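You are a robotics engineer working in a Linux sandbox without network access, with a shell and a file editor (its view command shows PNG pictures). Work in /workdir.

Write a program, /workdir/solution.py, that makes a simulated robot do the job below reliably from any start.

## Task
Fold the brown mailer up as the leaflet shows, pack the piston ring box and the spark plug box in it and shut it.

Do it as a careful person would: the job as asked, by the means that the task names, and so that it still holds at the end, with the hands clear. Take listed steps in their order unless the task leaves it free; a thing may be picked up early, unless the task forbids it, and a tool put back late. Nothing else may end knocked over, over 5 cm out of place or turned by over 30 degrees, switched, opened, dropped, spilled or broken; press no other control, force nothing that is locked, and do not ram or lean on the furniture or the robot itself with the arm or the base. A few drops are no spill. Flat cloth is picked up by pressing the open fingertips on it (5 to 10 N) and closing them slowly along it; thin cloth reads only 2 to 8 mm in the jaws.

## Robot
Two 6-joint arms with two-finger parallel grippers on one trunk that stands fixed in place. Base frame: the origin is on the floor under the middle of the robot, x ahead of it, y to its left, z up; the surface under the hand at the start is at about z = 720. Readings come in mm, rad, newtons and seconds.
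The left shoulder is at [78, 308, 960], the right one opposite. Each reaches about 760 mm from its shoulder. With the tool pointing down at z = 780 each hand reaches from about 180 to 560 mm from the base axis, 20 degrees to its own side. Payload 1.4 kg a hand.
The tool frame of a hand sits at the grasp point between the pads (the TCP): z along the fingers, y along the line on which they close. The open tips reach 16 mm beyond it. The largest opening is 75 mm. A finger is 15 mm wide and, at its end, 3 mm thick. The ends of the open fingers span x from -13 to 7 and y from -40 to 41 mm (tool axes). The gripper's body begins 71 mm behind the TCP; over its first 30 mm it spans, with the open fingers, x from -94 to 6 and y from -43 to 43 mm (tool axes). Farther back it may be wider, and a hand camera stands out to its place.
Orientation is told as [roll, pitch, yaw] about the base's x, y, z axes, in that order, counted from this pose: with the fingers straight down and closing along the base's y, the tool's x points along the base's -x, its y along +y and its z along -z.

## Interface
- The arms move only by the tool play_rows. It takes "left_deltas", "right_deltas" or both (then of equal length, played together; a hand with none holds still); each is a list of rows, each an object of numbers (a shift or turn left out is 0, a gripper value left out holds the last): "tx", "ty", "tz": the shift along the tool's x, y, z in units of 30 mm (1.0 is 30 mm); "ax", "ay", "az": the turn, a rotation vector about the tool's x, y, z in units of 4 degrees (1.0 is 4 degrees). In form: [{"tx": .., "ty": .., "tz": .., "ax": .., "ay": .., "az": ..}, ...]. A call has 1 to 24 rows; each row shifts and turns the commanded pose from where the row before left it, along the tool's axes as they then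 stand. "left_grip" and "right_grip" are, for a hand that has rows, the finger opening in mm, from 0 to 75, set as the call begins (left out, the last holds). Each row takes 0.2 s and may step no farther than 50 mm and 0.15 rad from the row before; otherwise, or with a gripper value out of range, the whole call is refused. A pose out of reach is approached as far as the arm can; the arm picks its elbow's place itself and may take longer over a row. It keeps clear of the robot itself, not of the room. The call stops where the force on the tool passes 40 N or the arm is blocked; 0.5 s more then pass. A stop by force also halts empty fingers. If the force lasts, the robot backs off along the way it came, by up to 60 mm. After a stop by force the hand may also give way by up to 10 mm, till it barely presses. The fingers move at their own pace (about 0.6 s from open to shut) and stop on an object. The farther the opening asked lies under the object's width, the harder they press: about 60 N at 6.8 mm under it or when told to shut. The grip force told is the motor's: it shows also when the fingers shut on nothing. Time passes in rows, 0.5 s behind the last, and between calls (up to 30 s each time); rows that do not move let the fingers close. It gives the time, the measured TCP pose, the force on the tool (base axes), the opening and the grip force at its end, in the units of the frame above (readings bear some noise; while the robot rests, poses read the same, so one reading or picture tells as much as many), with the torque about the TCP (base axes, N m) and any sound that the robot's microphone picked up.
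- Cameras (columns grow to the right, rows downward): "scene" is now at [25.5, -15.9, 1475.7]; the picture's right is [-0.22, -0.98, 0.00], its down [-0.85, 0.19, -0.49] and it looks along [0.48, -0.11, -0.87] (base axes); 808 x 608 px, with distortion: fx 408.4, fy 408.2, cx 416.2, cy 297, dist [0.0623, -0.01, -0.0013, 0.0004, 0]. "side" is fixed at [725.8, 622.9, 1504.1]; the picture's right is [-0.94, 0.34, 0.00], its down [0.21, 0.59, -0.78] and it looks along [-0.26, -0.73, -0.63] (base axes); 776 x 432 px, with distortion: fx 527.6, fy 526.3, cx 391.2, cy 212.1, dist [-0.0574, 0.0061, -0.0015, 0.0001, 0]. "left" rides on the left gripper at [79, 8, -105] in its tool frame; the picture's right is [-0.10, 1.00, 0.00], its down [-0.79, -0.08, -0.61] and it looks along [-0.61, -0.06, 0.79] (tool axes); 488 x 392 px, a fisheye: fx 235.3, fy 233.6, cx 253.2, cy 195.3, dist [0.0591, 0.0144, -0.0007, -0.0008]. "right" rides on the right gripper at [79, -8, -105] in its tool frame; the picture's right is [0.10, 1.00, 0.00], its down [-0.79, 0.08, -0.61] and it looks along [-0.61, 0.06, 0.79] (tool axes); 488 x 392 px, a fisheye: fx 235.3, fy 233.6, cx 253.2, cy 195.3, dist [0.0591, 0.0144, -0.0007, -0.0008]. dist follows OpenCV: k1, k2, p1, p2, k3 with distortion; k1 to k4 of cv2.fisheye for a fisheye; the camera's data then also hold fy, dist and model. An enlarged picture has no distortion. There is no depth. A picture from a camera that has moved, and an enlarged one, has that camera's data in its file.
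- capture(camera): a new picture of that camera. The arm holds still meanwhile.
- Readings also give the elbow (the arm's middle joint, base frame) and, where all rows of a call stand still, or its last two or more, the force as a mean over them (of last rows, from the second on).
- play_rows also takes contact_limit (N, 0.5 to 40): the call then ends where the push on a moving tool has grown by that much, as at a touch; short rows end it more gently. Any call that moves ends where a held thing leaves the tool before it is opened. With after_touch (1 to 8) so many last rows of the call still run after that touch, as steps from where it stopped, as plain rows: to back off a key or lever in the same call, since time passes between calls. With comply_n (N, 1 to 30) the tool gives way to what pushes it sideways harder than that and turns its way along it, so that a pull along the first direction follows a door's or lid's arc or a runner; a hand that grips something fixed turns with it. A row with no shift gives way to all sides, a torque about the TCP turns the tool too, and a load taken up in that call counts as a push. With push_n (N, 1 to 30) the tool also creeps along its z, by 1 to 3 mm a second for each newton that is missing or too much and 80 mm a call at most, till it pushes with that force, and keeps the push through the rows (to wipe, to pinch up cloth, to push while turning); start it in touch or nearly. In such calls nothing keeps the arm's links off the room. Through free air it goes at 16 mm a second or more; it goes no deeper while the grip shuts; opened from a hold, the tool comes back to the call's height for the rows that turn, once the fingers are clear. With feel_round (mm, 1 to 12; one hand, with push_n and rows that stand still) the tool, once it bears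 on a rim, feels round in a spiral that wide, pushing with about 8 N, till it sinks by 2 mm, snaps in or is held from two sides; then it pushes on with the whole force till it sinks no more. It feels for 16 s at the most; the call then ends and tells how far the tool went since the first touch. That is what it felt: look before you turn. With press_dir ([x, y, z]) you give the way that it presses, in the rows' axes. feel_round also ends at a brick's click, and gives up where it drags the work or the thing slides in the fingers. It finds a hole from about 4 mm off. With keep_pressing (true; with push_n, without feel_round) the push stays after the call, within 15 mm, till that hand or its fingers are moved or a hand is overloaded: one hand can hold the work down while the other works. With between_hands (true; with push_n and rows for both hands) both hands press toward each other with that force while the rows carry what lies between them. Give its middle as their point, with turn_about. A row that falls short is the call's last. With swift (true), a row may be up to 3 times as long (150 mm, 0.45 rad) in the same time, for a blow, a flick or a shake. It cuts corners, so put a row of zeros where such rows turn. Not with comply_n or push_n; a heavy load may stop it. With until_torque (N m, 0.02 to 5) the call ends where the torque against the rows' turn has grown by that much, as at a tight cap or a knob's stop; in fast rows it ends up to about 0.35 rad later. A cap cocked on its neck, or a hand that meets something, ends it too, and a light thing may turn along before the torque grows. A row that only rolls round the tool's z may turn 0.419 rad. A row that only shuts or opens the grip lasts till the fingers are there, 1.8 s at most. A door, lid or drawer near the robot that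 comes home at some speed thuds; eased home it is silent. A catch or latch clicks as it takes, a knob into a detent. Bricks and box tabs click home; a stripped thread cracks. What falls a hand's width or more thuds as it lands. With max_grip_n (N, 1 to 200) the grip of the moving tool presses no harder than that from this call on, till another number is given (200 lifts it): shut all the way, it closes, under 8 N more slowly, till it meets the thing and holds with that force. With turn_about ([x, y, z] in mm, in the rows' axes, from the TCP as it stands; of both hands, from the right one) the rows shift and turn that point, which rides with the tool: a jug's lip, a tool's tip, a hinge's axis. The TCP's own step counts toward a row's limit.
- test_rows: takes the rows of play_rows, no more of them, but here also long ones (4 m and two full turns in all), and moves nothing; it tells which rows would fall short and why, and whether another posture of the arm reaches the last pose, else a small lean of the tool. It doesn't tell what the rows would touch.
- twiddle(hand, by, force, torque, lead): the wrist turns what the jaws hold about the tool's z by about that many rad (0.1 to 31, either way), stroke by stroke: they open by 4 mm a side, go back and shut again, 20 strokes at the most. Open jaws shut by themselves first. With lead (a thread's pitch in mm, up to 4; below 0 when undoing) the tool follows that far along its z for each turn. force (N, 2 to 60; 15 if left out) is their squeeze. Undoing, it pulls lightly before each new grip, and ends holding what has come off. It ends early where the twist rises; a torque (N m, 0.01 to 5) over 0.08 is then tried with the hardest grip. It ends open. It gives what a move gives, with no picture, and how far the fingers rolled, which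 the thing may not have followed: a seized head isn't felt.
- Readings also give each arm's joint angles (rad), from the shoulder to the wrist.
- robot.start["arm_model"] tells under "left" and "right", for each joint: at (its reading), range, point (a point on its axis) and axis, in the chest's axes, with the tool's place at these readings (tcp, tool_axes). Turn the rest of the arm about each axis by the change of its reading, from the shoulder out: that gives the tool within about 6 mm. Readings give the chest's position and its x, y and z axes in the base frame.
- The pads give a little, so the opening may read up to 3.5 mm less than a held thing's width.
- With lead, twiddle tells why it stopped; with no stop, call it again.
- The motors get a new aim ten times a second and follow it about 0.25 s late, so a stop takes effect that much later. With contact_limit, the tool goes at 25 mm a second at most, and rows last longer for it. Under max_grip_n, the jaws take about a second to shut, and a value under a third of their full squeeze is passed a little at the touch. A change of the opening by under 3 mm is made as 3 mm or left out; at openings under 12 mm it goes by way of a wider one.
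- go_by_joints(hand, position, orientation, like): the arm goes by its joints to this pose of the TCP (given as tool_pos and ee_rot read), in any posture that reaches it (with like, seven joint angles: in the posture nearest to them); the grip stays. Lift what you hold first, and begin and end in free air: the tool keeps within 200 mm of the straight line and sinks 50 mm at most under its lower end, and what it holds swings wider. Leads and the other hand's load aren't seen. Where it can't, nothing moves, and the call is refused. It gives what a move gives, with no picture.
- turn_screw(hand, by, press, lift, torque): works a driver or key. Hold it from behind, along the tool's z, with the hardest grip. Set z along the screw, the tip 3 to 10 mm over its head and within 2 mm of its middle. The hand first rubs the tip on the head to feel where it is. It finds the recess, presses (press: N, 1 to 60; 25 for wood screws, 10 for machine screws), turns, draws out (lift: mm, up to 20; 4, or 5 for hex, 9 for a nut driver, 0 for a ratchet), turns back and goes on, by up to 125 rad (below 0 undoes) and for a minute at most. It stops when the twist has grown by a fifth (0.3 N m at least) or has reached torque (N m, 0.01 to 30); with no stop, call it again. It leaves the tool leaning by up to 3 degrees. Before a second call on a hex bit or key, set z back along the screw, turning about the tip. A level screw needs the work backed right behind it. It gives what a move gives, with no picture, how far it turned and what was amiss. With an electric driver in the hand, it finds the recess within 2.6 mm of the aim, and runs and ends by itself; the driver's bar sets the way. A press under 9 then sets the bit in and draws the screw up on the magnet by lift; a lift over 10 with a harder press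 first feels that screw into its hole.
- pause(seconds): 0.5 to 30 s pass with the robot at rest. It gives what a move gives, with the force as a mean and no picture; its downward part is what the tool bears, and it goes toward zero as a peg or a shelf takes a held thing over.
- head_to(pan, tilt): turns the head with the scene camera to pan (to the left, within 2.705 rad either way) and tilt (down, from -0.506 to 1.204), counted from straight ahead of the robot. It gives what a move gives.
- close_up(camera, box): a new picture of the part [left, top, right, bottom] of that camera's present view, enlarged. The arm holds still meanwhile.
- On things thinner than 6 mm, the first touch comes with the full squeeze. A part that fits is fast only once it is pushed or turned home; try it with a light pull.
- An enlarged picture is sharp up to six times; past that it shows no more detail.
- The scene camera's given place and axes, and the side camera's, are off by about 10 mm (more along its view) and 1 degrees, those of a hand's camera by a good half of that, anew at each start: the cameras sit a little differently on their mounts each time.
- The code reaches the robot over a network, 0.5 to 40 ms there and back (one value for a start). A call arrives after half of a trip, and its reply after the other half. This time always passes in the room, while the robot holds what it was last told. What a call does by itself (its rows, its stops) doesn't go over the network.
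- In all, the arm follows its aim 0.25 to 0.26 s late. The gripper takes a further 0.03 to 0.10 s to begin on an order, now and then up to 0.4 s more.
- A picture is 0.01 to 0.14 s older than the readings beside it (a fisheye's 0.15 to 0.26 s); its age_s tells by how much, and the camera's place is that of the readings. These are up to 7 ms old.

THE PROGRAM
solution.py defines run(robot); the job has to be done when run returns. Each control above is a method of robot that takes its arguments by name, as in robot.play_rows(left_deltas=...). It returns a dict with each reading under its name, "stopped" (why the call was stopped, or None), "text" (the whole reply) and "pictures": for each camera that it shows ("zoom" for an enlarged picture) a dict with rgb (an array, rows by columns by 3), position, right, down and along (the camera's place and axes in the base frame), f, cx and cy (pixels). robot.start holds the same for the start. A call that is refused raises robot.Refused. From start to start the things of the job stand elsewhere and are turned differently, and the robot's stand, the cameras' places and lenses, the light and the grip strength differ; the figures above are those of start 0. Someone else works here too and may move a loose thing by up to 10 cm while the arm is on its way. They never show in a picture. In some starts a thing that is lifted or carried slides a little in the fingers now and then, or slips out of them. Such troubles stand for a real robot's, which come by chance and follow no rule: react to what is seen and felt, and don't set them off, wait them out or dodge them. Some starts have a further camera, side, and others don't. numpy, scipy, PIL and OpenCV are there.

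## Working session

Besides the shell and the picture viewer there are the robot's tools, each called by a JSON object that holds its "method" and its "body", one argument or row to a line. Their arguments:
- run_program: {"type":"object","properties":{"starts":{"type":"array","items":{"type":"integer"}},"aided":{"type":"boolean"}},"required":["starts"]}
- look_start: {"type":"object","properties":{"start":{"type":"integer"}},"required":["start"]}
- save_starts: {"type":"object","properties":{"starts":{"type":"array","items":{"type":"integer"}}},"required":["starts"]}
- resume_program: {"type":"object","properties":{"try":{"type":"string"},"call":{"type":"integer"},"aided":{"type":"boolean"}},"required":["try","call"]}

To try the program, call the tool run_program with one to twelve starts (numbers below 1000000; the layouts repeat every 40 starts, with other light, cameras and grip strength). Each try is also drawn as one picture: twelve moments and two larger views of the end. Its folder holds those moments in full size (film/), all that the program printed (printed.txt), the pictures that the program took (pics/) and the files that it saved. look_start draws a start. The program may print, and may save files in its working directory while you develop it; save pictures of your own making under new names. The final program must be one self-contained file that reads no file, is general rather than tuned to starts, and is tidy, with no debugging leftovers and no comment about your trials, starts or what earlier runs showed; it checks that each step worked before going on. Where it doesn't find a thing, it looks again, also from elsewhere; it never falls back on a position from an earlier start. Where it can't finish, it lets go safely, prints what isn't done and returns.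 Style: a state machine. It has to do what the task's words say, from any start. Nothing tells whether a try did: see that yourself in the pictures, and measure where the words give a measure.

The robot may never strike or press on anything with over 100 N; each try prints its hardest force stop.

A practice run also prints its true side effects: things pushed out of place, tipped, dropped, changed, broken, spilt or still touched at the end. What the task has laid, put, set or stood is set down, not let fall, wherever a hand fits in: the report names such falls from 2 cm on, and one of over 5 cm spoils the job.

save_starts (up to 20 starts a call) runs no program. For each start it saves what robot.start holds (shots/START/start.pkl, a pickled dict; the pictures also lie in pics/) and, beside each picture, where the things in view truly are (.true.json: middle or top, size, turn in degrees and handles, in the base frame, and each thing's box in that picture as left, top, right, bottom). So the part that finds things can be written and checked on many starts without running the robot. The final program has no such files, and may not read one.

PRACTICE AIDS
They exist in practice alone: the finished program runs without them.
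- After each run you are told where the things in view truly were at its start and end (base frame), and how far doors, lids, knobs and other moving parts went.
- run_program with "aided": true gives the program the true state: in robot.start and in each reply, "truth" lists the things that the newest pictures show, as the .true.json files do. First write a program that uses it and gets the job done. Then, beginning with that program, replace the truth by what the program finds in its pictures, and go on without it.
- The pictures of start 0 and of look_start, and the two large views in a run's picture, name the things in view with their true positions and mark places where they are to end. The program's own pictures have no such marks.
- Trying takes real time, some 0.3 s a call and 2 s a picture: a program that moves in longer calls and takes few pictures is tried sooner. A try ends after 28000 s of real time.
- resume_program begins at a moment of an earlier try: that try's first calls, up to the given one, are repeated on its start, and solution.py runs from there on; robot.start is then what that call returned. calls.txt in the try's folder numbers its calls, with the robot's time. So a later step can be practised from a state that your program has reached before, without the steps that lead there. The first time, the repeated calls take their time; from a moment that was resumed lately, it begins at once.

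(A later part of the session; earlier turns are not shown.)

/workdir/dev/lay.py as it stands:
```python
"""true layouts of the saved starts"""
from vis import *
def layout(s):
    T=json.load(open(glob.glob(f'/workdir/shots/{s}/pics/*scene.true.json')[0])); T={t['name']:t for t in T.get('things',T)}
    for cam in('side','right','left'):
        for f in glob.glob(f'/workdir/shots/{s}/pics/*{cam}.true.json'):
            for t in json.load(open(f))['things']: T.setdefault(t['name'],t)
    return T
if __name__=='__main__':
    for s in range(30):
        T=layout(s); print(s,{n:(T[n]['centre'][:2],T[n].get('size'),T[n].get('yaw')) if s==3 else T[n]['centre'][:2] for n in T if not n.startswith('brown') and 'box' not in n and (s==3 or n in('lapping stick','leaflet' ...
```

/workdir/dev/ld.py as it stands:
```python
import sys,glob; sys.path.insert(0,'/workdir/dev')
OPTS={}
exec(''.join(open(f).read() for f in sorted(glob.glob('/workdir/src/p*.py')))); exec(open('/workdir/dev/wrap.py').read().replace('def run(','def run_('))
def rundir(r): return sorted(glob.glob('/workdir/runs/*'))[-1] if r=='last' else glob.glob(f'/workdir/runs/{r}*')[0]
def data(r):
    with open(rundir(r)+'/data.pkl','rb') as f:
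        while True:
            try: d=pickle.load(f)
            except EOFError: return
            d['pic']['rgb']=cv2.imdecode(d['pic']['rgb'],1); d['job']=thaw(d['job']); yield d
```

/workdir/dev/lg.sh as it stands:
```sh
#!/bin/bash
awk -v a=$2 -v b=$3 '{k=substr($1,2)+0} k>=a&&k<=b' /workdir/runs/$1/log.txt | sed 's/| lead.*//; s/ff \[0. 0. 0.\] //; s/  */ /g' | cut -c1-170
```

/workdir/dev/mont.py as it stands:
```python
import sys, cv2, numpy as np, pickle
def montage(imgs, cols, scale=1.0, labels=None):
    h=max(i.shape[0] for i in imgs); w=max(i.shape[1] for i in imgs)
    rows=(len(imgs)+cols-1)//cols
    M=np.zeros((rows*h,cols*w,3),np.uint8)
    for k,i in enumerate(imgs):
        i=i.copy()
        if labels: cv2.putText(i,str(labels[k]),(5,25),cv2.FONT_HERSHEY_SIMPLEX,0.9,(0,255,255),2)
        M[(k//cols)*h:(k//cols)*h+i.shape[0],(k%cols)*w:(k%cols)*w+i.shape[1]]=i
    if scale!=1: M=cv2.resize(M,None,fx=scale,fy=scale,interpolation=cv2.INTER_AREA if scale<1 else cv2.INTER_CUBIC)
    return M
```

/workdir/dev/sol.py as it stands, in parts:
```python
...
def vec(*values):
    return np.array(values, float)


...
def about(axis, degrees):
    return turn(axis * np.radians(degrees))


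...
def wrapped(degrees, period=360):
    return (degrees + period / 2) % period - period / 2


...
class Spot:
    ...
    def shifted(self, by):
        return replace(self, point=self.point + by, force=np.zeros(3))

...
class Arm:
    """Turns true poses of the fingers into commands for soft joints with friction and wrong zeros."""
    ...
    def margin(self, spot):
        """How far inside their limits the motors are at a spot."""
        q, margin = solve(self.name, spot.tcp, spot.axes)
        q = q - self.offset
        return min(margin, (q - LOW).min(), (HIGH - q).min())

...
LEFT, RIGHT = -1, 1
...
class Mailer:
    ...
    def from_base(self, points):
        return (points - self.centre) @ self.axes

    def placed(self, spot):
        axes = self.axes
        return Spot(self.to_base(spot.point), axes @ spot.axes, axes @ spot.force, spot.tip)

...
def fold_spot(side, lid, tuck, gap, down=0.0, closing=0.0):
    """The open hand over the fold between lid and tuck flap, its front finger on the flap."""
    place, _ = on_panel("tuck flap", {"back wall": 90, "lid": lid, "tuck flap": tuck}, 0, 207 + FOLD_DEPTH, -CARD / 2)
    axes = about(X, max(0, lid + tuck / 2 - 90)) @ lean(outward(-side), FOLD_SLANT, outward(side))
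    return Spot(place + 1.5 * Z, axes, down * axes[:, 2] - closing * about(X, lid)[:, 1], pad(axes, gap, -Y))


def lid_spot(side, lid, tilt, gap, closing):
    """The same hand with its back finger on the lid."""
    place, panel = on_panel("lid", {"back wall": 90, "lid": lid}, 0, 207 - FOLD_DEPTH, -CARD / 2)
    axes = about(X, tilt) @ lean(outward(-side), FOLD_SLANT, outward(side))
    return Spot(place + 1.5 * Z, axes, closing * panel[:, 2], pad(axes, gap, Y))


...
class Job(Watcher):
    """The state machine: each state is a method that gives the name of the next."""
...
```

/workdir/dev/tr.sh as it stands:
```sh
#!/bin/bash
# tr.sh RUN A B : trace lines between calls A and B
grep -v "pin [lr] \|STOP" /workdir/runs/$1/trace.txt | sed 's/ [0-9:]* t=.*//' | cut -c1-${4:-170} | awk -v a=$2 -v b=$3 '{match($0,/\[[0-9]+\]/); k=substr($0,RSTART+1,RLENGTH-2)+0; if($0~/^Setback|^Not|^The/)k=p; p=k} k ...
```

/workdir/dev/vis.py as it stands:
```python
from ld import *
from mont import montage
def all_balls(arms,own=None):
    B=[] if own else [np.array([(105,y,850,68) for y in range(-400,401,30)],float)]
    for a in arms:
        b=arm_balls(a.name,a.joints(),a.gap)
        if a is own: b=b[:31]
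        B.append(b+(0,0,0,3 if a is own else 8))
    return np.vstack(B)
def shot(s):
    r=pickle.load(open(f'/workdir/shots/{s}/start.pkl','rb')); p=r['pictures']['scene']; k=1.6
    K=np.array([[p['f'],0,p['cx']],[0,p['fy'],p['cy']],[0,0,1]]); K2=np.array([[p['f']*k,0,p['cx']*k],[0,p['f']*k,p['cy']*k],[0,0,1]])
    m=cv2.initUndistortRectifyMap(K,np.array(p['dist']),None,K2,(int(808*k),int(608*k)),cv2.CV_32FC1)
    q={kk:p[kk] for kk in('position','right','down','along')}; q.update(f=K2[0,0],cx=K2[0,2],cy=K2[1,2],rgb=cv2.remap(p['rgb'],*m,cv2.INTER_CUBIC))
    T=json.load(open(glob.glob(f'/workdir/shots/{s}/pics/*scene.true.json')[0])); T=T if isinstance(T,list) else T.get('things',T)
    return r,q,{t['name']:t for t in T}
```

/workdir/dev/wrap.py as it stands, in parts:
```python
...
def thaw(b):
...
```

```bash
cd /workdir; grep -h "TEXT.*out of reach" runs/07[89]*/trace.txt /dev/null -H | sed 's/runs.//; s/.trace.txt: */ /; s/ hand out of reach, approached as far as the arm can//' | cut -c1-200; echo; grep -l "0.052 rad" runs/*/printed.txt runs/*/trace.txt 2>/dev/null | tr '\n' ' '; echo; grep -h "STOP" runs/079*/trace.txt -H | sed 's/runs.//; s/.trace.txt: */ /; s/; the commanded.*//; s/(the readings.*//' | cut -c1-150
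```

```text
078_start29 [297] TEXT right: row 5 (row 5: the arm would meet the other arm; short by 3.0 mm and 0.0 rad)
078_start29 [301] TEXT left: row 7 (row 7: the arm would meet the other arm; short by 6.0 mm and 0.0 rad)
078_start29 [344] TEXT right: row 4 (row 4: the arm would meet the other arm; short by 4.0 mm and 0.0 rad)
078_start29 [348] TEXT left: row 8 (row 8: the arm would meet the other arm; short by 8.0 mm and 0.0 rad)
078_start3 [60] TEXT right: row 1 (row 1: the arm can't take that pose from this posture; short by 0.0 mm and 0.052 rad)
079_start1 [155] TEXT left: row 1 (row 1: the arm can't take that pose from this posture; short by 0.0 mm and 0.052 rad)
079_start1 [157] TEXT left: row 7 (row 7: joint 4 at its end (1 is at the shoulder); short by 10.0 mm and 0.0 rad)
079_start1 [159] TEXT left: row 1 (row 1: joint 4 at its end (1 is at the shoulder); short by 13.0 mm and 0.122 rad)
079_start10 [162] TEXT left: row 6 (row 6: the arm would meet the robot's body; short by 3.0 mm and 0.017 rad)
079_start19 [286] TEXT left: row 15 (row 15: the arm would meet the other arm; short by 9.0 mm and 0.052 rad)
079_start19 [288] TEXT left: row 1 (row 1: the arm would meet the other arm; short by 42.0 mm and 0.087 rad)
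079_start29 [467] TEXT left: row 1 (row 1: the arm can't take that pose from this posture; short by 0.0 mm and 0.052 rad)
079_start4 [167] TEXT left: row 1 (row 1: the arm can't take that pose from this posture; short by 0.0 mm and 0.07 rad)
079_start4 [169] TEXT left: row 9 (row 9: joint 4 at its end (1 is at the shoulder); short by 11.0 mm and 0.0 rad)
079_start4 [171] TEXT left: row 1 (row 1: joint 4 at its end (1 is at the shoulder); short by 11.0 mm and 0.122 rad)

runs/029_start5/printed.txt runs/077_start3/trace.txt runs/078_start3/trace.txt runs/079_start1/trace.txt runs/079_start19/trace.txt runs/079_start29/trace.txt 
079_start1 [228] STOP stopped in row 8 (left hand): the held thing left the tool
079_start1 [229] STOP stopped in row 3 (left hand): the held thing left the tool
079_start10 [127] STOP stopped in row 16 (left hand): the held thing left the tool
079_start13 [219] STOP stopped in row 11 (left hand): the held thing left the tool
079_start13 [783] STOP stopped in row 2 (left hand): the force on the tool passed its limit at 40 N 
079_start16 [111] STOP stopped in row 16 (left hand): the held thing left the tool
079_start19 [153] STOP stopped in row 8 (right hand): the held thing left the tool
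079_start19 [154] STOP stopped in row 1 (right hand): the held thing left the tool
079_start19 [261] STOP stopped in row 9 (left hand): the held thing left the tool
079_start19 [262] STOP stopped in row 2 (left hand): the held thing left the tool
079_start27 [135] STOP stopped in row 1 (right hand): the force on the tool passed its limit at 45 N 
079_start27 [207] STOP stopped in row 15 (left hand): the held thing left the tool
079_start27 [208] STOP stopped in row 2 (left hand): the held thing left the tool
079_start27 [209] STOP stopped in row 1 (left hand): the held thing left the tool
079_start29 [125] STOP stopped in row 16 (left hand): the held thing left the tool
079_start29 [248] STOP stopped in row 1 (right hand): the force on the tool passed its limit at 48 N 
079_start4 [140] STOP stopped in row 7 (right hand): the force on the tool passed its limit at 40 N 
079_start9 [123] STOP stopped in row 16 (left hand): the held thing left the tool
079_start9 [766] STOP stopped in row 2 (right hand): the held thing left the tool
```

```bash
cd /workdir; for a in "078_start3 58 63" "079_start29 464 470" "079_start4 164 170"; do set -- $a; awk -v a=$2 -v b=$3 '{k=substr($1,2)+0} k>=a&&k<=b' runs/$1/log.txt | sed 's/ff \[0. 0. 0.\] //; s/  */ /g' | cut -c1-230; echo; done;  awk '{k=substr($1,2)+0} k>=153&&k<=155' runs/079_start1/log.txt | sed 's/  */ /g' | cut -c1-230
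```

```text
[58] r n3 goal [-193.6 -127.1 14.7] miss [-2.4 1.1 3.1] rot [0. 0.8 0.1] F [2.9 1.1 2.3] g 54.4 15.2 | lead [ 0.4 0.8 -0.6 -0.6 0.4 0.8] lack [-0.1 -0.2 0.2 -0.8 -0.1 -0.2]
[59] r n2 goal [-193.6 -127.1 8.7] ff [ 0. 0. -2.] miss [ 0.4 1.4 -2.6] rot [0.1 0.3 0.1] F [3. 0.2 5.3] g 54.4 15.2 | lead [ 0.4 0.8 -0.6 -0.6 0.4 0.8] lack [-0.2 0.4 0.3 -1. -0.2 -0.2]
[60] r n2 goal [-193.6 -127.1 8.7] ff [ 0. 0. -2.] miss [ 1.8 0.6 -4.3] rot [ 0. -0.1 0.2] F [1.3 0.5 1.7] g 74.9 0.1 | lead [ 0.4 0.8 -0.6 -0.6 0.4 0.8] lack [-0.1 0.5 0.3 -0.7 -0.2 -0.2]
[61] r n2 goal [-195.6 -129.8 11.4] miss [0. 0. 0.] rot [0. 0. 0.] F [0.3 0.1 0. ] g 74.9 0.0 | lead [0. 0. 0. 0. 0. 0.] lack [0. 0. 0. 0. 0. 0.]
[62] r n9 goal [-137.2 -129.2 58.5] miss [-11.3 1.2 22.8] rot [-0.1 0.2 -0.3] F [-2.3 -0.2 -2. ] g 74.9 0.0 | lead [ 0.4 -0.8 0.6 -0.5 0.4 0.3] lack [-0.2 -2.6 -3. 5.5 -0. 0.2]
[63] l n4 goal [-258. -532.4 185. ] miss [-0.7 0.6 0.3] rot [-0.1 0. 0.3] F [ 1.2 0.3 -0.1] g 74.9 0.0 | lead [ 0.4 0.8 -0.6 -0.6 -0.4 0.8] lack [ 0.1 0.2 -0.3 0.1 0.1 0.4]

[464] l n1 goal [-19. 6.4 14.5] miss [1.4 1.4 2. ] rot [ 0.2 -0.2 0.2] F [-0.7 -0.5 1.2] g 54.3 10.6 | lead [-0.4 0.8 0.5 -0.6 0.5 -0.8] lack [ 0. -0.1 -0.3 0.3 0.1 0.3]
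[465] l n1 goal [-19. 6.4 14.5] miss [-0.6 -1. -0.5] rot [-0.2 0.6 -1.1] F [-0.5 0.7 -0.7] g 54.3 11.2 | lead [-0.4 -0.7 0.6 0.5 0.5 0.7] lack [ 0. -0. 0.1 0. -0.2 -1.2]
[466] l n2 goal [-19. 6.4 10.5] ff [ 0. 0. -2.] miss [-0.2 -1.1 -3.3] rot [-0.4 0.4 -0.2] F [-1.1 -3.3 6.6] g 54.3 11.4 | lead [-0.4 0.8 0.6 -0.6 0.4 0.7] lack [ 0.1 0.6 -0.3 0.2 -0. -0.1]
[467] l n2 goal [-19. 6.4 10.5] ff [ 0. 0. -2.] miss [-1.1 -1.7 -4.7] rot [-0.5 0.5 -0.1] F [ 0.2 0. -0.5] g 66.4 0.0 | lead [-0.4 0.8 0.6 -0.6 0.4 0.7] lack [ 0.1 0.7 -0.2 0.2 0. -0.1]
[468] l n2 goal [-20.7 7.1 12.3] miss [-0.7 0.1 -0. ] rot [-0.1 -0. 0. ] F [-0.3 -0.3 0.1] g 75.1 0.1 | lead [0. 0. 0. 0. 0. 0.] lack [-0.1 -0. 0. 0.1 -0.1 -0.1]
[469] l n9 goal [-20.7 7.1 87.3] miss [3.6 4.9 1.4] rot [-2.2 1.7 0.1] F [ 0.1 -0.3 -0.6] g 75.1 0.0 | lead [ 0. -0.8 -0.6 0.6 -0. 0. ] lack [-0.1 2. -5.1 5.8 -0.1 0. ]
[470] l n20 goal [-394.6 -131.7 185. ] miss [ 3.9 9.5 18.1] rot [-2.3 2.1 -0. ] F [-0.3 1.3 0.2] g 75.1 0.2 | lead [-0.4 -0.8 0.6 0.6 -0.4 -0.8] lack [ 3.4 1.4 -5.5 5.1 3. 3.3]

[164] l n2 goal [-104.2 78.1 17.3] miss [-1. 4.1 2. ] rot [0.8 0.3 0.4] F [-0.5 0.5 0. ] g 2.8 7.8 | lead [ 0.4 -0.8 0.6 0.6 0.4 0.8] lack [-0.1 -0.4 0. -0.6 0.5 0.3]
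[165] l n16 goal [-104.2 36.3 29.9] miss [5.2 3.3 9. ] rot [ 2.3 -0.5 -1.9] F [ 0.4 3.8 -5.4] g 3.5 12.5 | lead [ 0.4 -0.8 0.6 -0.6 0.4 -0.8] lack [ 0.3 -1. 0.2 -0.7 -1. -1.5]
[167] l n8 goal [-104.2 60.1 31.7] miss [ 5.2 27.5 9.7] rot [-33. -14.5 4.3] F [-0.6 0.7 0.4] g 8.5 1.4 | lead [-0.4 0.8 -0.6 0.6 -0.4 0.8] lack [ -8.5 12.7 -32.8 42.4 -20.5 10.6]
[168] l n2 goal [-110.1 32.8 21.1] miss [-0.2 -1.4 -1.2] rot [-0.4 0. -0.1] F [-0.2 1.1 0.1] g 28.5 0.2 | lead [0. 0. 0. 0. 0. 0.] lack [-0. 0.1 -0.1 0.4 -0.2 -0. ]
[169] l n13 goal [-157.9 0.6 69.1] miss [-27.4 -0.7 46.2] rot [-33.4 -14.7 5.2] F [ 1.3 0.3 -0.9] g 28.5 0.1 | lead [-0.4 -0.8 0.6 0.6 -0.4 -0.8] lack [-16.8 -30.9 -13.2 66.6 -23.9 13.1]
[170] l n2 goal [-132.1 0.9 23.1] miss [-0. -3.1 -6.1] rot [-0.8 0.3 -0.2] F [ 0.5 -0. 0.3] g 48.5 0.1 | lead [0. 0. 0. 0. 0. 0.] lack [ 0.2 1.1 -0.2 -0. -0. 0.1]

[153] l n16 goal [-104.2 36.3 29.9] ff [0. 0. 0.] miss [ 4.8 -0.2 4.2] rot [ 0.9 -0.3 -1.6] F [ 0.5 3.7 -3.7] g 3.3 10.8 | lead [ 0.4 -0.8 0.6 -0.6 0.4 -0.8] lack [ 0.4 -0.5 -0. 0.1 -0.9 -1. ]
[155] l n8 goal [-104.2 60.1 31.7] ff [0. 0. 0.] miss [ 5.3 23.9 5. ] rot [-34.1 -14.3 3.9] F [-0.9 0. 0.5] g 9.5 9.7 | lead [-0.4 0.8 -0.6 0.6 -0.4 0.8] lack [ -6.5 15.5 -36.9 47.8 -17.2 8.8]
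```

```bash
cd /workdir; cat > dev/drift.py <<'EOF'
import sys,re,numpy as np
for run in sys.argv[1:]:
    for arm in 'lr':
        out=[]
        for l in open(f'/workdir/runs/{run}/log.txt'):
            m=re.match(r'\[(\d+)\] (.) n(\d+) goal \[(.*?)\] ff \[(.*?)\] miss \[(.*?)\] rot \[(.*?)\].* g (\S+) ',l)
            if not m or m[2]!=arm: continue
            f=lambda s:np.array(s.split(),float)
            if int(m[3])>=8 and f(m[4])[2]>100 and not f(m[5]).any(): out.append(f"{m[1]}:{np.linalg.norm(f(m[6])):.0f}/{np.linalg.norm(f(m[7])):.1f}")
        print(run,arm,' '.join(out))
EOF
python3 dev/drift.py 078_start2 079_start0 079_start12
```

```text
078_start2 l 7:2/0.8 9:2/0.3 11:1/0.4 32:2/0.2 41:3/0.2 61:2/0.2 76:1/0.2 90:2/0.3 94:1/0.1 125:2/0.2 142:3/0.2 146:2/0.4 152:2/0.3 159:2/0.2 161:2/0.3 165:5/0.6 170:3/0.3 201:2/0.7 208:1/0.4 228:2/0.3 343:1/0.5 389:2/0.5 392:2/0.0 405:1/0.2 420:1/0.3 432:1/0.2 448:2/0.4 458:3/0.4 476:2/0.3 478:3/0.3 487:2/0.6 496:2/0.4 523:1/0.1 526:2/0.2 546:2/0.7 547:1/0.3
078_start2 r 12:2/0.3 14:1/0.4 16:2/0.4 77:1/0.3 91:1/0.3 127:5/2.2 143:1/0.2 203:7/2.3 269:2/0.6 293:4/0.4 304:1/0.1 307:3/0.5 344:3/0.2 390:1/0.2 393:3/0.5 449:3/0.2 452:4/0.4 501:2/0.2 511:3/0.2 518:1/0.3 524:2/0.3 548:3/0.5 560:8/0.9 563:4/0.5 585:4/0.4 587:1/0.2
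079_start0 l 7:2/0.7 9:3/0.6 11:1/0.2 28:2/0.2 48:1/0.4 64:2/0.6 78:3/0.1 94:3/0.3 98:1/0.6 139:1/0.5 144:3/0.5 151:2/0.5 153:2/0.1 157:3/0.4 162:1/0.3 191:2/0.5 318:2/0.6 364:66/4.3 368:2/0.4 383:2/0.8 398:2/0.4 410:2/0.6 428:1/0.4 432:1/0.3 435:3/0.4 452:2/0.4 456:1/0.3 462:1/0.5 478:1/0.3 480:2/0.5 489:3/0.4 517:3/0.2 544:2/0.4
079_start0 r 12:2/0.7 14:1/0.3 16:1/0.4 79:2/0.4 95:2/0.2 231:1/0.6 258:1/0.4 266:1/0.5 269:2/0.5 319:2/0.3 366:2/0.5 369:3/0.5 429:1/0.3 434:1/0.4 437:1/0.4 440:2/0.6 453:5/0.2 457:2/0.5 494:3/0.4 505:4/0.5 512:1/0.6 518:2/0.5 520:3/0.4 540:3/0.6 541:3/0.3 545:2/0.4
079_start12 l 7:3/0.6 9:4/0.2 11:2/0.4 32:2/0.2 48:1/0.3 64:1/0.4 78:1/0.6 82:2/0.5 112:3/0.5 117:3/0.2 125:2/0.2 127:2/0.3 133:1/0.4 138:4/0.2 170:5/0.6 305:4/0.3 350:92/1.9 354:4/0.3 369:7/0.8 387:4/0.1 403:5/0.6 421:4/0.2 430:5/0.4 448:4/0.2 450:4/0.6 459:3/0.2 485:4/0.1 489:4/0.4 492:3/0.3
079_start12 r 12:2/0.4 14:2/0.3 16:1/0.4 65:2/0.3 79:1/0.4 213:1/0.2 237:4/0.3 248:1/0.5 251:3/0.6 306:1/0.1 352:3/0.2 355:2/0.3 422:1/0.3 425:2/0.2 464:3/0.3 473:2/0.6 480:2/0.5 486:2/0.5 491:2/0.3 494:1/0.5
```

```bash
cd /workdir; dev/lg.sh 079_start0 358 372; dev/tr.sh 079_start0 345 432 150 | grep -v "inside\|down l"; echo; dev/lg.sh 079_start12 347 354
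```

```text
[358] l n3 goal [-81. -13. 10.] miss [-0. 1.2 3.9] rot [0.7 0.4 0.1] F [ 1.1 -0.8 -1.8] g 9.3 5.3 
[359] l n2 goal [-81. -13. 10.] miss [0. 1.1 3.9] rot [0.7 0.4 0.1] F [-0.5 -1.4 -0.4] g 28.3 0.0 
[360] l n7 goal [-82. -18. 80.] miss [ 1.3 -1.2 1.6] rot [ 0.5 -0. 0. ] F [ 0.1 0. -1.2] g 28.3 0.0 
[361] r n4 goal [ 49.3 -49.8 32.9] miss [0.9 0. 0.4] rot [0.3 0.2 0.2] F [ 1.4 -1.7 0.6] g 2.6 36.7 
[362] r n2 goal [ 49.3 -49.8 32.9] miss [ 0.6 -0.6 1.1] rot [0.3 0.2 0.3] F [ 0.9 -1.7 1.2] g 23.6 0.0 
[363] r n4 goal [ 49.3 -49.8 80.9] miss [-0.4 -0.1 1.4] rot [0.4 0.3 0.2] F [ 0.8 -0.3 -0.5] g 23.6 0.1 
[364] l n24 goal [-215. -20. 150.] miss [ 44.8 9.1 -47.3] rot [ 0.3 0.1 -4.3] F [-0.8 -2.4 0.2] g 28.3 0.0 
[365] l n5 goal [-215. -20. 150.] miss [-2. -0.4 -2.2] rot [-0.3 0.3 0.1] F [0.3 0.5 0.5] g 28.3 0.0 
[366] r n17 goal [215. -20. 150.] miss [0.7 2.2 0.9] rot [ 0.5 -0.1 -0.1] F [ 0.9 -2.7 -0.2] g 23.6 0.0 
[368] l n13 goal [-444.3 -180.1 185. ] miss [ 1. -0.2 -1.7] rot [-0.4 -0.2 0. ] F [-0.2 0.8 0.4] g 28.3 0.0 
[369] r n10 goal [388.2 -67.6 185. ] miss [-0.7 2.3 1.1] rot [0.4 0.3 0.2] F [-0.2 0.4 1.1] g 23.6 0.0 
   [345] astride l goal [-63. -18.  34.] miss [ 0.7 -0.7  1.9] F [0.  0.  2.3] gap 51.6 0.1
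[353] peek low box 405,-36,0 -97 t0 | F=89 B=88 lfe=90 lbe=90 lo=90 lt=98 li=61 rfe=89 rbe=89 ro=90 rt=81 ri=98
   [357] TEXT heard: click
   [357] pressed l goal [-81.  -13.2  11. ] miss [-1.  -1.4  1.9] F [1.2 0.2 7.7] gap 9.5 6.4
[367] LOOK 0.82 box 406,-36,0 -96 t0 | 
== [367] pack
[370] LOOK 0.80 box 406,-36,0 -96 t0 | rfe=89 rbe=89 ro=90 rt=81 ri=98
[374] sight l 0.00 corr [0. 0. 0.]
   [374] parcel from hand 1.27 [-6.1  2.3 -4.7] -1.0
   [381] gripped l goal [-251.4  197.8    3. ] miss [-1.6  3.   2.7] F [ 0.6 -1.9  0.7] gap 54.0 13.8
   [386] in hand 0.86 [0.5 8.  2.7] -0.33333333333333215
   [396] packed 0.65 [-23.5   1.9  10.1] -0.9404371115362835
[397] peek packed box 405,-33,0 -97 t0 | pisto [-22.3   1.3  11. ] 0 | F=89 B=89
[400] LOOK 0.78 box 405,-33,0 -97 t0 | pisto [-22.3   1.3  11. ] 0 | rfe=89 rbe=89 ro=90 rt=81 ri=98
[403] sight l 0.00 corr [0. 0. 0.]
   [403] parcel from hand 1.51 [-3.6  1.5 -5.3] -1.0
   [408] gripped l goal [-343.1  193.5    2.4] miss [ 1.7 -0.   1.6] F [ 0.3 -1.8  1.2] gap 23.3 13.8
   [413] in hand 0.92 [-0.7 -2.5  3.3] 1.333333333333334
   [426] packed 0.58 [25.6 26.4 -0.5] 0.9584763912908301
[427] peek packed box 406,-34,0 -97 t0 | pisto [-27.3   0.7  11. ] -3 | spark [27.9  2.4 13. ] -1 | F=89 B=89
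[430] LOOK 0.78 box 406,-34,0 -97 t0 | pisto [-27.3   0.7  11. ] -3 | spark [27.9  2.4 13. ] -1 | 
== [430] tuck_flap
Setback in tuck_flap: the mailer has wandered off
== [430] recover

[347] r n4 goal [ 46.4 -50.2 31.7] miss [1.2 1.5 1.5] rot [ 0.4 0.1 -0. ] F [ 1. -1.5 0.1] g 2.4 36.7 
[348] r n2 goal [ 46.4 -50.2 31.7] miss [1. 1.3 1.4] rot [0.3 0.2 0. ] F [ 0.5 -1. 0.3] g 24.4 0.0 
[349] r n4 goal [ 46.4 -50.2 79.7] miss [-0. 1.4 1.4] rot [0.3 0.4 0. ] F [-1. 0.8 -1.2] g 24.4 0.0 
[350] l n24 goal [-215. -20. 150.] miss [ 22.4 7.5 -88.9] rot [ 0.2 0.5 -1.8] F [-0.8 -4.4 -2.8] g 28.3 0.0 
[351] l n7 goal [-215. -20. 150.] miss [1.4 1.1 0.6] rot [0.1 0.6 0. ] F [-0.3 -0.4 0.7] g 28.3 0.0 
[352] r n17 goal [215. -20. 150.] miss [1.5 2.2 1.2] rot [ 0.1 0. -0.2] F [-0.5 -0.8 -0.7] g 24.4 0.0 
[354] l n11 goal [-405.2 -172.1 185. ] miss [4.1 0.6 0.2] rot [ 0. 0.3 -0.1] F [0.1 1.9 0.1] g 28.3 0.0 
```

```bash
cd /workdir; for s in 16 9 7 12; do echo "--- $s"; awk '/== .* shut/{f=1} f{print} /Setback/{if(f)exit}' runs/079_start$s/trace.txt | sed 's/ [0-9:]* t=.*//; s/| pisto.*\] *-\?[0-9]* | F/| F/' | cut -c1-175; done; dev/tr.sh 079_start16 530 538 200 | tail -3; dev/lg.sh 079_start16 537 560
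```

```text
--- 16
== [535] shut
[544] peek vee box 424,7,0 -95 t0 | F=89 B=91 lid=16 tf=126 lw=93 rw=89
[551] peek 72 box 443,6,0 -96 t0 | F=90 lid=80 tf=99 lw=92 rw=89
[560] sight l 0.29 corr [0.5 0.4 1. ]
[561] LOOK 0.44 box 442,7,0 -96 t0 | F=89[87] lid=92 lw=92
[561] LOOK 0.79 box 442,7,0 -96 t0 | F=89[87] lid=92 lw=92
Setback in shut: the mailer has moved
--- 9
== [753] shut
[761] peek vee box 405,-12,0 -86 t0 | F=89 B=91 lid=20 tf=124 lw=93 rw=86
   [766] STOP stopped in row 2 (right hand): the held thing left the tool; the commanded pose is now the measured one
[769] peek 72 box 418,-11,0 -84 t0 | F=90 lid=78 tf=106 lw=93 rw=89
[778] sight r 0.16 corr [-1.2  0.9  1.6]
[779] LOOK 0.61 box 417,-12,0 -84 t0 | pisto [-24.7  13.7  11. ] -4 | spark [28.5  3.  13. ] -4 | lid=92 lw=93 rw=89[83]
[779] LOOK 0.80 box 417,-12,0 -84 t0 | pisto [-24.7  13.7  11. ] -4 | spark [28.5  3.  13. ] -4 | lid=92 lw=93 rw=89[83]
Setback in shut: the mailer has moved
--- 7
== [496] shut
[505] peek vee box 398,-108,0 -95 t0 | F=89 B=91 lid=19 tf=125 lw=93 rw=86
[512] peek 72 box 413,-110,0 -93 t0 | F=90 lid=79 tf=100 lw=93 rw=89
[521] sight r 0.32 corr [-1.5  0.5  1.5]
[522] LOOK 0.58 box 412,-112,0 -93 t0 | F=89[87] lid=92 tf=88 lfe=89 lo=90 lt=81[87] rfe=89 rbe=89 ro=90 rt=81 ri=98 rw=89[84]
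[522] LOOK 0.83 box 412,-112,0 -93 t0 | F=89[87] lid=92 tf=88 lfe=89 lo=90 lt=81 rfe=89 rbe=89 ro=90 rt=81 ri=98 rw=89[84]
Setback in shut: the mailer has moved
--- 12
== [487] shut
Setback in shut: the right hand cannot reach [442.   4. 918.]
[535] LOOK 0.76 box 425,7,0 -95 t0 | pisto [-26.2   0.7  11. ] -5 | spark [28.   1.4 13. ] -3 | lw=93 rw=89
== [535] shut
[537] sight l 0.54 corr [0.3 0.6 0.9]
[538] l n2 goal [ -0. 16.1 176.6] miss [ 2.4 -1.2 2.5] rot [ 0.5 0.1 -0. ] F [2.6 4.8 0.2] g 53.5 0.1 
[539] l n1 goal [ -0. 16.1 176.6] miss [0.2 1.7 2.3] rot [ 0.6 -0.2 -0.7] F [-1.7 -2.3 -1.3] g 53.5 0.0 
[540] l n1 goal [ -0. 16.1 176.6] miss [-0. -0.3 0.3] rot [-0.1 0.1 0.1] F [-1.1 -1.9 -0.4] g 53.5 0.0 
[541] l n7 goal [ -0. 15.2 151.4] ff [ 0.8 0. -2.9] miss [1. 2.4 5.1] rot [ 1. -0.1 -0.3] F [1.4 3.5 3.7] g 53.5 0.5 
[542] l n4 goal [ -0. 3.9 137.4] ff [ 0.6 -0.7 -2.5] miss [0.3 3.4 4.1] rot [ 1.2 0.1 -0. ] F [2.1 3.4 2.6] g 44.7 0.1 
[543] l n5 goal [ 0. -8.9 119.1] ff [ 0.6 -1.8 -3.3] miss [-0.8 -5.4 -6.7] rot [-1.2 1. 0. ] F [1.4 3.6 5. ] g 31.6 2.6 
[545] l n3 goal [ 0. -17.5 108.6] ff [ 0.4 -1.9 -2.8] miss [-0.9 -2.1 -7.7] rot [-0.3 0.7 0.2] F [0.6 2.6 5.3] g 31.6 3.5 
[546] l n1 goal [ 0. -17.5 108.6] ff [ 0.4 -2.9 -3.6] miss [-0.7 5.3 -3.7] rot [0.8 0.5 0.5] F [0.5 0.7 5.4] g 31.8 3.3 
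[547] l n2 goal [ 0. -24.3 96.9] ff [ 0.4 -2.2 -3.9] miss [ 0.8 16.9 8.8] rot [ 3.9 -0.2 0.8] F [2.4 0.2 3.5] g 31.6 3.3 
[548] l n2 goal [ 0. -29. 84.2] ff [ 0.4 -0.8 -3.3] miss [ 1.3 14.3 10.9] rot [ 3.6 -0.3 0.8] F [3. 1. 0.7] g 31.6 2.0 
[549] l n2 goal [ -0. -31.6 70.9] ff [ 0.4 0.1 -2.6] miss [1.2 7.7 7.1] rot [ 2.7 -0.2 0.4] F [-0.2 -1.5 3.1] g 31.3 1.2 
[550] l n2 goal [ 0. -32. 57.4] ff [ 0.4 0.7 -2.1] miss [-3. -1.9 -1.8] rot [0.2 0.6 0.3] F [ 0.5 -1.6 2.5] g 31.3 0.9 
[552] l n3 goal [-0. -7. 84.1] ff [-0. -0.6 -1.6] miss [-1.7 -0.1 2.8] rot [0.5 0.4 0.7] F [0.5 0.3 1. ] g 40.4 0.2 
[553] l n3 goal [-0. -7. 84.1] ff [-0. -0.4 -1. ] miss [-0.4 -2.1 0.6] rot [0. 0.6 0.2] F [-0.3 -1.1 2. ] g 49.4 0.4 
[554] l n3 goal [-0. -7. 84.1] ff [-0. -0.4 -1.1] miss [ 0.9 -2.1 1.5] rot [-0. 0.2 -0.2] F [-1.3 -1.8 0.4] g 60.4 0.1 
[555] l n9 goal [ 0. -11.2 63.1] ff [ 0. -0. -1.1] miss [-0.1 -5.5 -3.2] rot [-0.6 0.6 -0.2] F [-0.1 -0.5 3. ] g 60.4 0.3 
[556] l n4 goal [ 0. -11.2 63.1] ff [ 0. -0. -14.] miss [-2.2 -5.4 -0.9] rot [-1. 0.5 0.1] F [-0.3 -0. 15.5] g 60.4 0.0 
[558] l n13 goal [ 0. -11.2 113.1] miss [ 3.9 -0.6 2.4] rot [ 0.4 -0.5 -0. ] F [-0.2 0.5 -1.1] g 60.4 0.0 
[559] l n10 goal [-150. -0. 130.] miss [2.4 0.7 2.8] rot [ 0.8 -0. -0.1] F [ 0.8 2.1 -0.7] g 75.0 0.1 
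```

```bash
cd /workdir/dev; cat > t_shut.py <<'EOF'
from lay import *
import ld; G=ld.Job.run.__globals__
st=pickle.load(open('/workdir/shots/0/start.pkl','rb')); arms={LEFT:Arm('left',st),RIGHT:Arm('right',st)}
for slant,up in ((15,25),(15,12),(22,25),(30,25)):
    G['FOLD_SLANT']=slant; print('slant',slant,'up',up)
    for x in (400,415,430,445):
        row=[]
        for y in (-110,-80,-50,-25,0,20,40):
            w=[]
            for yaw in (-97,-90,-83):
                m=Mailer(vec(x,y,720),yaw)
                w.append(max(min(arms[s].margin(m.placed(sp)) for sp in (fold_spot(s,0,80,54).shifted(up*Z),fold_spot(s,25,127,33),fold_spot(s,72,127,33),lid_spot(s,70,29,40,0))) for s in arms))
            row.append(f"{min(w)*100:4.0f}")
        print(x,*row)
EOF
python3 t_shut.py
```

```text
slant 15 up 25
400   32   29   23   15    9   13   19
415   27   23   15    7    2    5   12
430   22   15    7   -1   -6   -5    4
445   14    7   -2  -10  -13  -10  -11
slant 15 up 12
400   37   35   26   18   13   17   23
415   32   27   18   11    5    9   15
430   26   19   11    3   -2    1    7
445   18   11    2   -7  -10   -7   -1
slant 22 up 25
400   32   37   31   24   21   22   28
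415   33   30   23   16   13   14   20
430   28   22   15    8    6    6   12
445   20   14    6   -0   -2   -2    4
slant 30 up 25
400   28   34   40   35   35   36   38
415   33   38   32   27   27   29   29
430   34   29   23   19   19   21   21
445   25   20   15   11   11   13   13
```

```bash
cd /workdir; dev/tr.sh 079_start29 405 480 170 | grep -v "sight l 0.00"; echo; dev/tr.sh 079_start13 760 790 170| grep -v "sight l 0.00"; dev/lg.sh 079_start13 776 784
```

```text
[406] peek low box 408,9,0 -94 t0 | F=89 B=89 lfe=90 lbe=90 lo=90 lt=99 li=60 rfe=89 rbe=89 ro=90 rt=81 ri=98
   [410] TEXT heard: click
   [410] pressed l goal [-81.  -13.2  11. ] miss [-4.1 -2.9 -2. ] F [ 0.9 -1.   9.1] gap 9.5 6.0
[420] LOOK 0.83 box 408,9,0 -94 t0 | 
== [420] pack
[423] LOOK 0.82 box 408,9,0 -94 t0 | lfe=89 lo=90 lt=81
   [427] parcel from hand 0.25 [ -5.  -25.6  -8. ] -2.0
Setback in pack: the piston ring box is not where it was
== [427] recover
[434] LOOK 0.82 box 408,9,0 -94 t0 | lfe=89 lo=90 lt=81
== [438] park
== [438] drag
== [438] pack
[441] LOOK 0.83 box 408,9,0 -94 t0 | lfe=89 lo=90 lt=81
   [445] parcel from hand 1.08 [-8.7  1.7 -6. ] 0.0
   [451] gripped l goal [-231.9  223.2    1.7] miss [ 1.2 -0.2 -0.5] F [ 0.4 -0.9  0.7] gap 54.3 10.8
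   [456] in hand 0.82 [-1.5  3.9  0. ] 1.0
   [461] inside l goal [-19.    4.4  16.5] miss [2.4 0.8 1.2] F [-0.5 -0.   0.4] gap 54.3 10.8
   [466] down l goal [-19.    6.4  10.5] miss [-0.2 -1.1 -3.3] F [-1.1 -3.3  6.6] gap 54.3 11.4
   [467] TEXT left hand out of reach, approached as far as the arm can: row 1 (row 1: the arm can't take that pose from this posture; short by 0.0 mm and 0.052 rad)
Setback in pack: a row fell short
== [467] recover
[474] LOOK 0.81 box 403,15,0 -97 t0 | pisto [-21.7   4.4  11. ] -1 | lfe=89 lo=90 lt=81 li=99
== [476] park
   [478] parcel from hand 0.53 [ 0.9 -0.6  1.3] -1.0
Setback in park: the piston ring box is not where it was
== [478] recover

   [761] parcel from hand 1.2 [-5.7  2.3 -7.3] 1.0
   [767] gripped l goal [-199.8  233.2    0.4] miss [ 1.5 -2.9 -2.4] F [0.8 2.  0.8] gap 53.9 12.1
   [772] in hand 0.67 [ -4.6 -12.   -2.7] 4.666666666666667
   [777] inside l goal [-19.   16.3  16.5] miss [ 1.6  1.3 -4.7] F [-2.  -4.5  5.6] gap 53.9 11.9
   [782] down l goal [-19.   18.3  10.5] miss [-3.7 -4.6 -9.5] F [-1.9 -3.7 10.4] gap 53.9 12.3
Setback in pack: stopped in row 2 (left hand): the force on the tool passed its limit at 40 N (the readings are from after the stop); the commanded pose is now the measur
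== [783] recover
[776] l n1 goal [-19. 16.3 76.5] miss [1.4 2.4 2.6] rot [ 0.2 -0.2 0.1] F [-0. -0.1 -0.1] g 53.9 11.8 
[777] l n8 goal [-19. 16.3 16.5] miss [ 1.6 1.3 -4.7] rot [-0. -0.1 0.1] F [-2. -4.5 5.6] g 53.9 11.9 
[778] l n1 goal [-19. 18.3 14.5] miss [-1.3 -1. -4.8] rot [-0.6 0.3 0.1] F [-1.2 -2.5 5. ] g 53.9 12.2 
[779] l n1 goal [-19. 18.3 14.5] miss [-1.5 -1. -4.2] rot [-0.2 -0. 0.3] F [-0.7 -2.3 5.3] g 53.9 12.0 
[780] l n1 goal [-19. 18.3 14.5] miss [-2.7 -2.4 -4.2] rot [-0.7 0.5 -0.3] F [-1.6 -4. 11.1] g 53.9 12.4 
[781] l n1 goal [-19. 18.3 14.5] miss [-2.5 -2.4 -3.5] rot [-0.8 0.7 -0.4] F [-0.8 -2.6 10.5] g 53.9 12.2 
[782] l n2 goal [-19. 18.3 10.5] ff [ 0. 0. -2.] miss [-3.7 -4.6 -9.5] rot [-1.3 0.6 0.1] F [-1.9 -3.7 10.4] g 53.9 12.3 
[783] l n2 goal [-19. 18.3 10.5] ff [ 0. 0. -2.] miss [-1.7 -2.6 -1.3] rot [-0.6 0.2 0.3] F [ 0.3 -0.3 -0.4] g 65.8 0.1 
[784] l n2 goal [-19.5 19.7 8.5] miss [-0.1 0.1 0.2] rot [ 0.1 0.1 -0. ] F [-0.9 -0.5 0.5] g 74.8 0.0 
```

```bash
cd /workdir/dev; cat ld.py | head -30; cat see.py | head -20; cat > t_inhand.py <<'EOF'
import sys; from ld import *
np.set_printoptions(precision=1,suppress=True)
for run in sys.argv[1:]:
    for d in data(run):
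        if d['state']!='pack' or d['name']!='capture': continue
        j=thaw(d['job']); T=d['truth']; m=T.get('brown mailer')
        for p in j.parcels:
            if p.held and p.name in T and m:
                a=j.arms[LEFT if d['kw']['camera']=='left' else RIGHT]; t=T[p.name]
                rel=(vec(*t['centre'])-vec(*m['centre'][:2],720))@about(Z,m['yaw'])
                print(run,d['n'],p.name[:5],'true rel',rel,'tilt',t.get('tilt'),'yaw',round(wrapped(t['yaw']-m['yaw']-90,180)),'believed',j.mailer.from_base(p.centre))
EOF
python3 t_inhand.py 079_start{0,7,9,12,13,16,27,29} 078_start{2,3,6,14,20}; grep -h "in hand" ../runs/079_start{0,7,9,12,13,16,27,29}/trace.txt | cut -c1-50
```

```text
import sys,glob; sys.path.insert(0,'/workdir/dev')
OPTS={}
exec(''.join(open(f).read() for f in sorted(glob.glob('/workdir/src/p*.py')))); exec(open('/workdir/dev/wrap.py').read().replace('def run(','def run_('))
def rundir(r): return sorted(glob.glob('/workdir/runs/*'))[-1] if r=='last' else glob.glob(f'/workdir/runs/{r}*')[0]
def data(r):
    with open(rundir(r)+'/data.pkl','rb') as f:
        while True:
            try: d=pickle.load(f)
            except EOFError: return
            d['pic']['rgb']=cv2.imdecode(d['pic']['rgb'],1); d['job']=thaw(d['job']); yield d
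import sys,glob,os; sys.path.insert(0,'/workdir/dev')
from mont import *
run=sorted(glob.glob('/workdir/runs/*'))[-1] if sys.argv[1]=='last' else glob.glob(f'/workdir/runs/{sys.argv[1]}*')[0]
pat=sys.argv[2] if len(sys.argv)>2 else ''
F=[f for f in sorted(glob.glob(run+'/v*.jpg')) if any(p in os.path.basename(f) for p in pat.split(','))]
if len(sys.argv)>4: F=eval('F['+sys.argv[4]+']')
cols=int(sys.argv[3]) if len(sys.argv)>3 else 3
imgs=[cv2.imread(f) for f in F]
imgs=[cv2.resize(i,(640,int(640*i.shape[0]/i.shape[1])),interpolation=cv2.INTER_AREA) for i in imgs]
imgs=[(255*(i/255.)**0.7).astype(np.uint8) for i in imgs]
M=montage(imgs,cols,1,[os.path.basename(f)[1:-4] for f in F])
k=min(1,1600/M.shape[1],1300/M.shape[0])
cv2.imwrite('/workdir/view/a.png',cv2.resize(M,None,fx=k,fy=k,interpolation=cv2.INTER_AREA)); print(run,len(F))
   [386] in hand 0.86 [0.5 8.  2.7] -0.33333333333
   [413] in hand 0.92 [-0.7 -2.5  3.3] 1.333333333
   [387] in hand 0.72 [-1.7 -0.8  1.3] 2.333333333
   [418] in hand 0.87 [ 1.2 -1.4  5.3] -3.0
   [636] in hand 0.76 [-3.2 -6.4 -2. ] 2.333333333
   [668] in hand 0.87 [ 1.7 -1.1  6. ] -2.33333333
   [372] in hand 1.16 [ 0.2 -5.1 -5.3] 0.333333333
   [406] in hand 0.99 [ 0.5 -6.7  0.7] -2.0
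   [772] in hand 0.67 [ -4.6 -12.   -2.7] 4.666666
   [423] in hand 0.84 [-0.9  4.1  4. ] 1.0
   [454] in hand 0.76 [-0.6 -3.6  4.7] 0.0
   [570] in hand 0.77 [-1.1  2.4  1.3] 1.333333333
   [594] in hand 0.77 [ 0.3 -2.9  6.7] -1.33333333
   [456] in hand 0.82 [-1.5  3.9  0. ] 1.0Traceback (most recent call last):
  File "/workdir/dev/t_inhand.py", line 6, in <module>
    j=thaw(d['job']); T=d['truth']; m=T.get('brown mailer')
  File "<string>", line 50, in thaw
TypeError: a bytes-like object is required, not 'Job'
```

```bash
cd /workdir/dev; sed -i "s/j=thaw(d\['job'\])/j=d['job']/" t_inhand.py; python3 t_inhand.py 079_start{0,7,9,12,13,16,27,29} 2>&1 | cut -c1-140; python3 see.py 079_start13 772_,765_,761_ 2
```

```text
079_start0 386 pisto true rel [-19.4   3.   91. ] tilt 1 yaw 1 believed [-19.5  -8.4  86.2]
079_start0 413 spark true rel [35.  -5.8 91. ] tilt 1 yaw 0 believed [35.2 -8.4 87.4]
079_start7 387 pisto true rel [-21.8  -5.1  85. ] tilt 2 yaw -1 believed [-20.7  -8.8  85.4]
079_start7 418 spark true rel [30.3 -2.4 93. ] tilt 1 yaw 0 believed [30.7 -9.4 86.3]
079_start9 636 pisto true rel [-18.2  -4.4  82. ] tilt 2 yaw 1 believed [-19.4  -8.3  86.9]
079_start9 668 spark true rel [33.9 -3.6 90. ] tilt 0 yaw 0 believed [33.5 -7.8 87.9]
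079_start12 372 pisto true rel [-20.2  -9.8  83. ] tilt 1 yaw 0 believed [-19.2  -8.5  86.3]
079_start12 406 spark true rel [32.1 -8.7 87. ] tilt 1 yaw 0 believed [33.1 -9.5 88.1]
079_start13 772 pisto true rel [-17.2  -8.7  79. ] tilt 2 yaw 1 believed [-18.3  -9.5  85.8]
079_start16 423 pisto true rel [-20.   -0.7  89. ] tilt 1 yaw 1 believed [-19.5  -8.2  86.2]
079_start16 454 spark true rel [33.8 -5.5 90. ] tilt 1 yaw 0 believed [33.6 -8.2 88.3]
079_start27 570 pisto true rel [-19.9  -3.7  84. ] tilt 3 yaw 1 believed [-20.6  -9.4  85.7]
079_start27 594 spark true rel [33.2 -4.8 92. ] tilt 1 yaw 0 believed [32.6 -7.7 88.8]
079_start29 456 pisto true rel [-21.9  -2.5  85. ] tilt 2 yaw 0 believed [-19.3  -9.2  85.2]
/workdir/runs/079_start13 2
```

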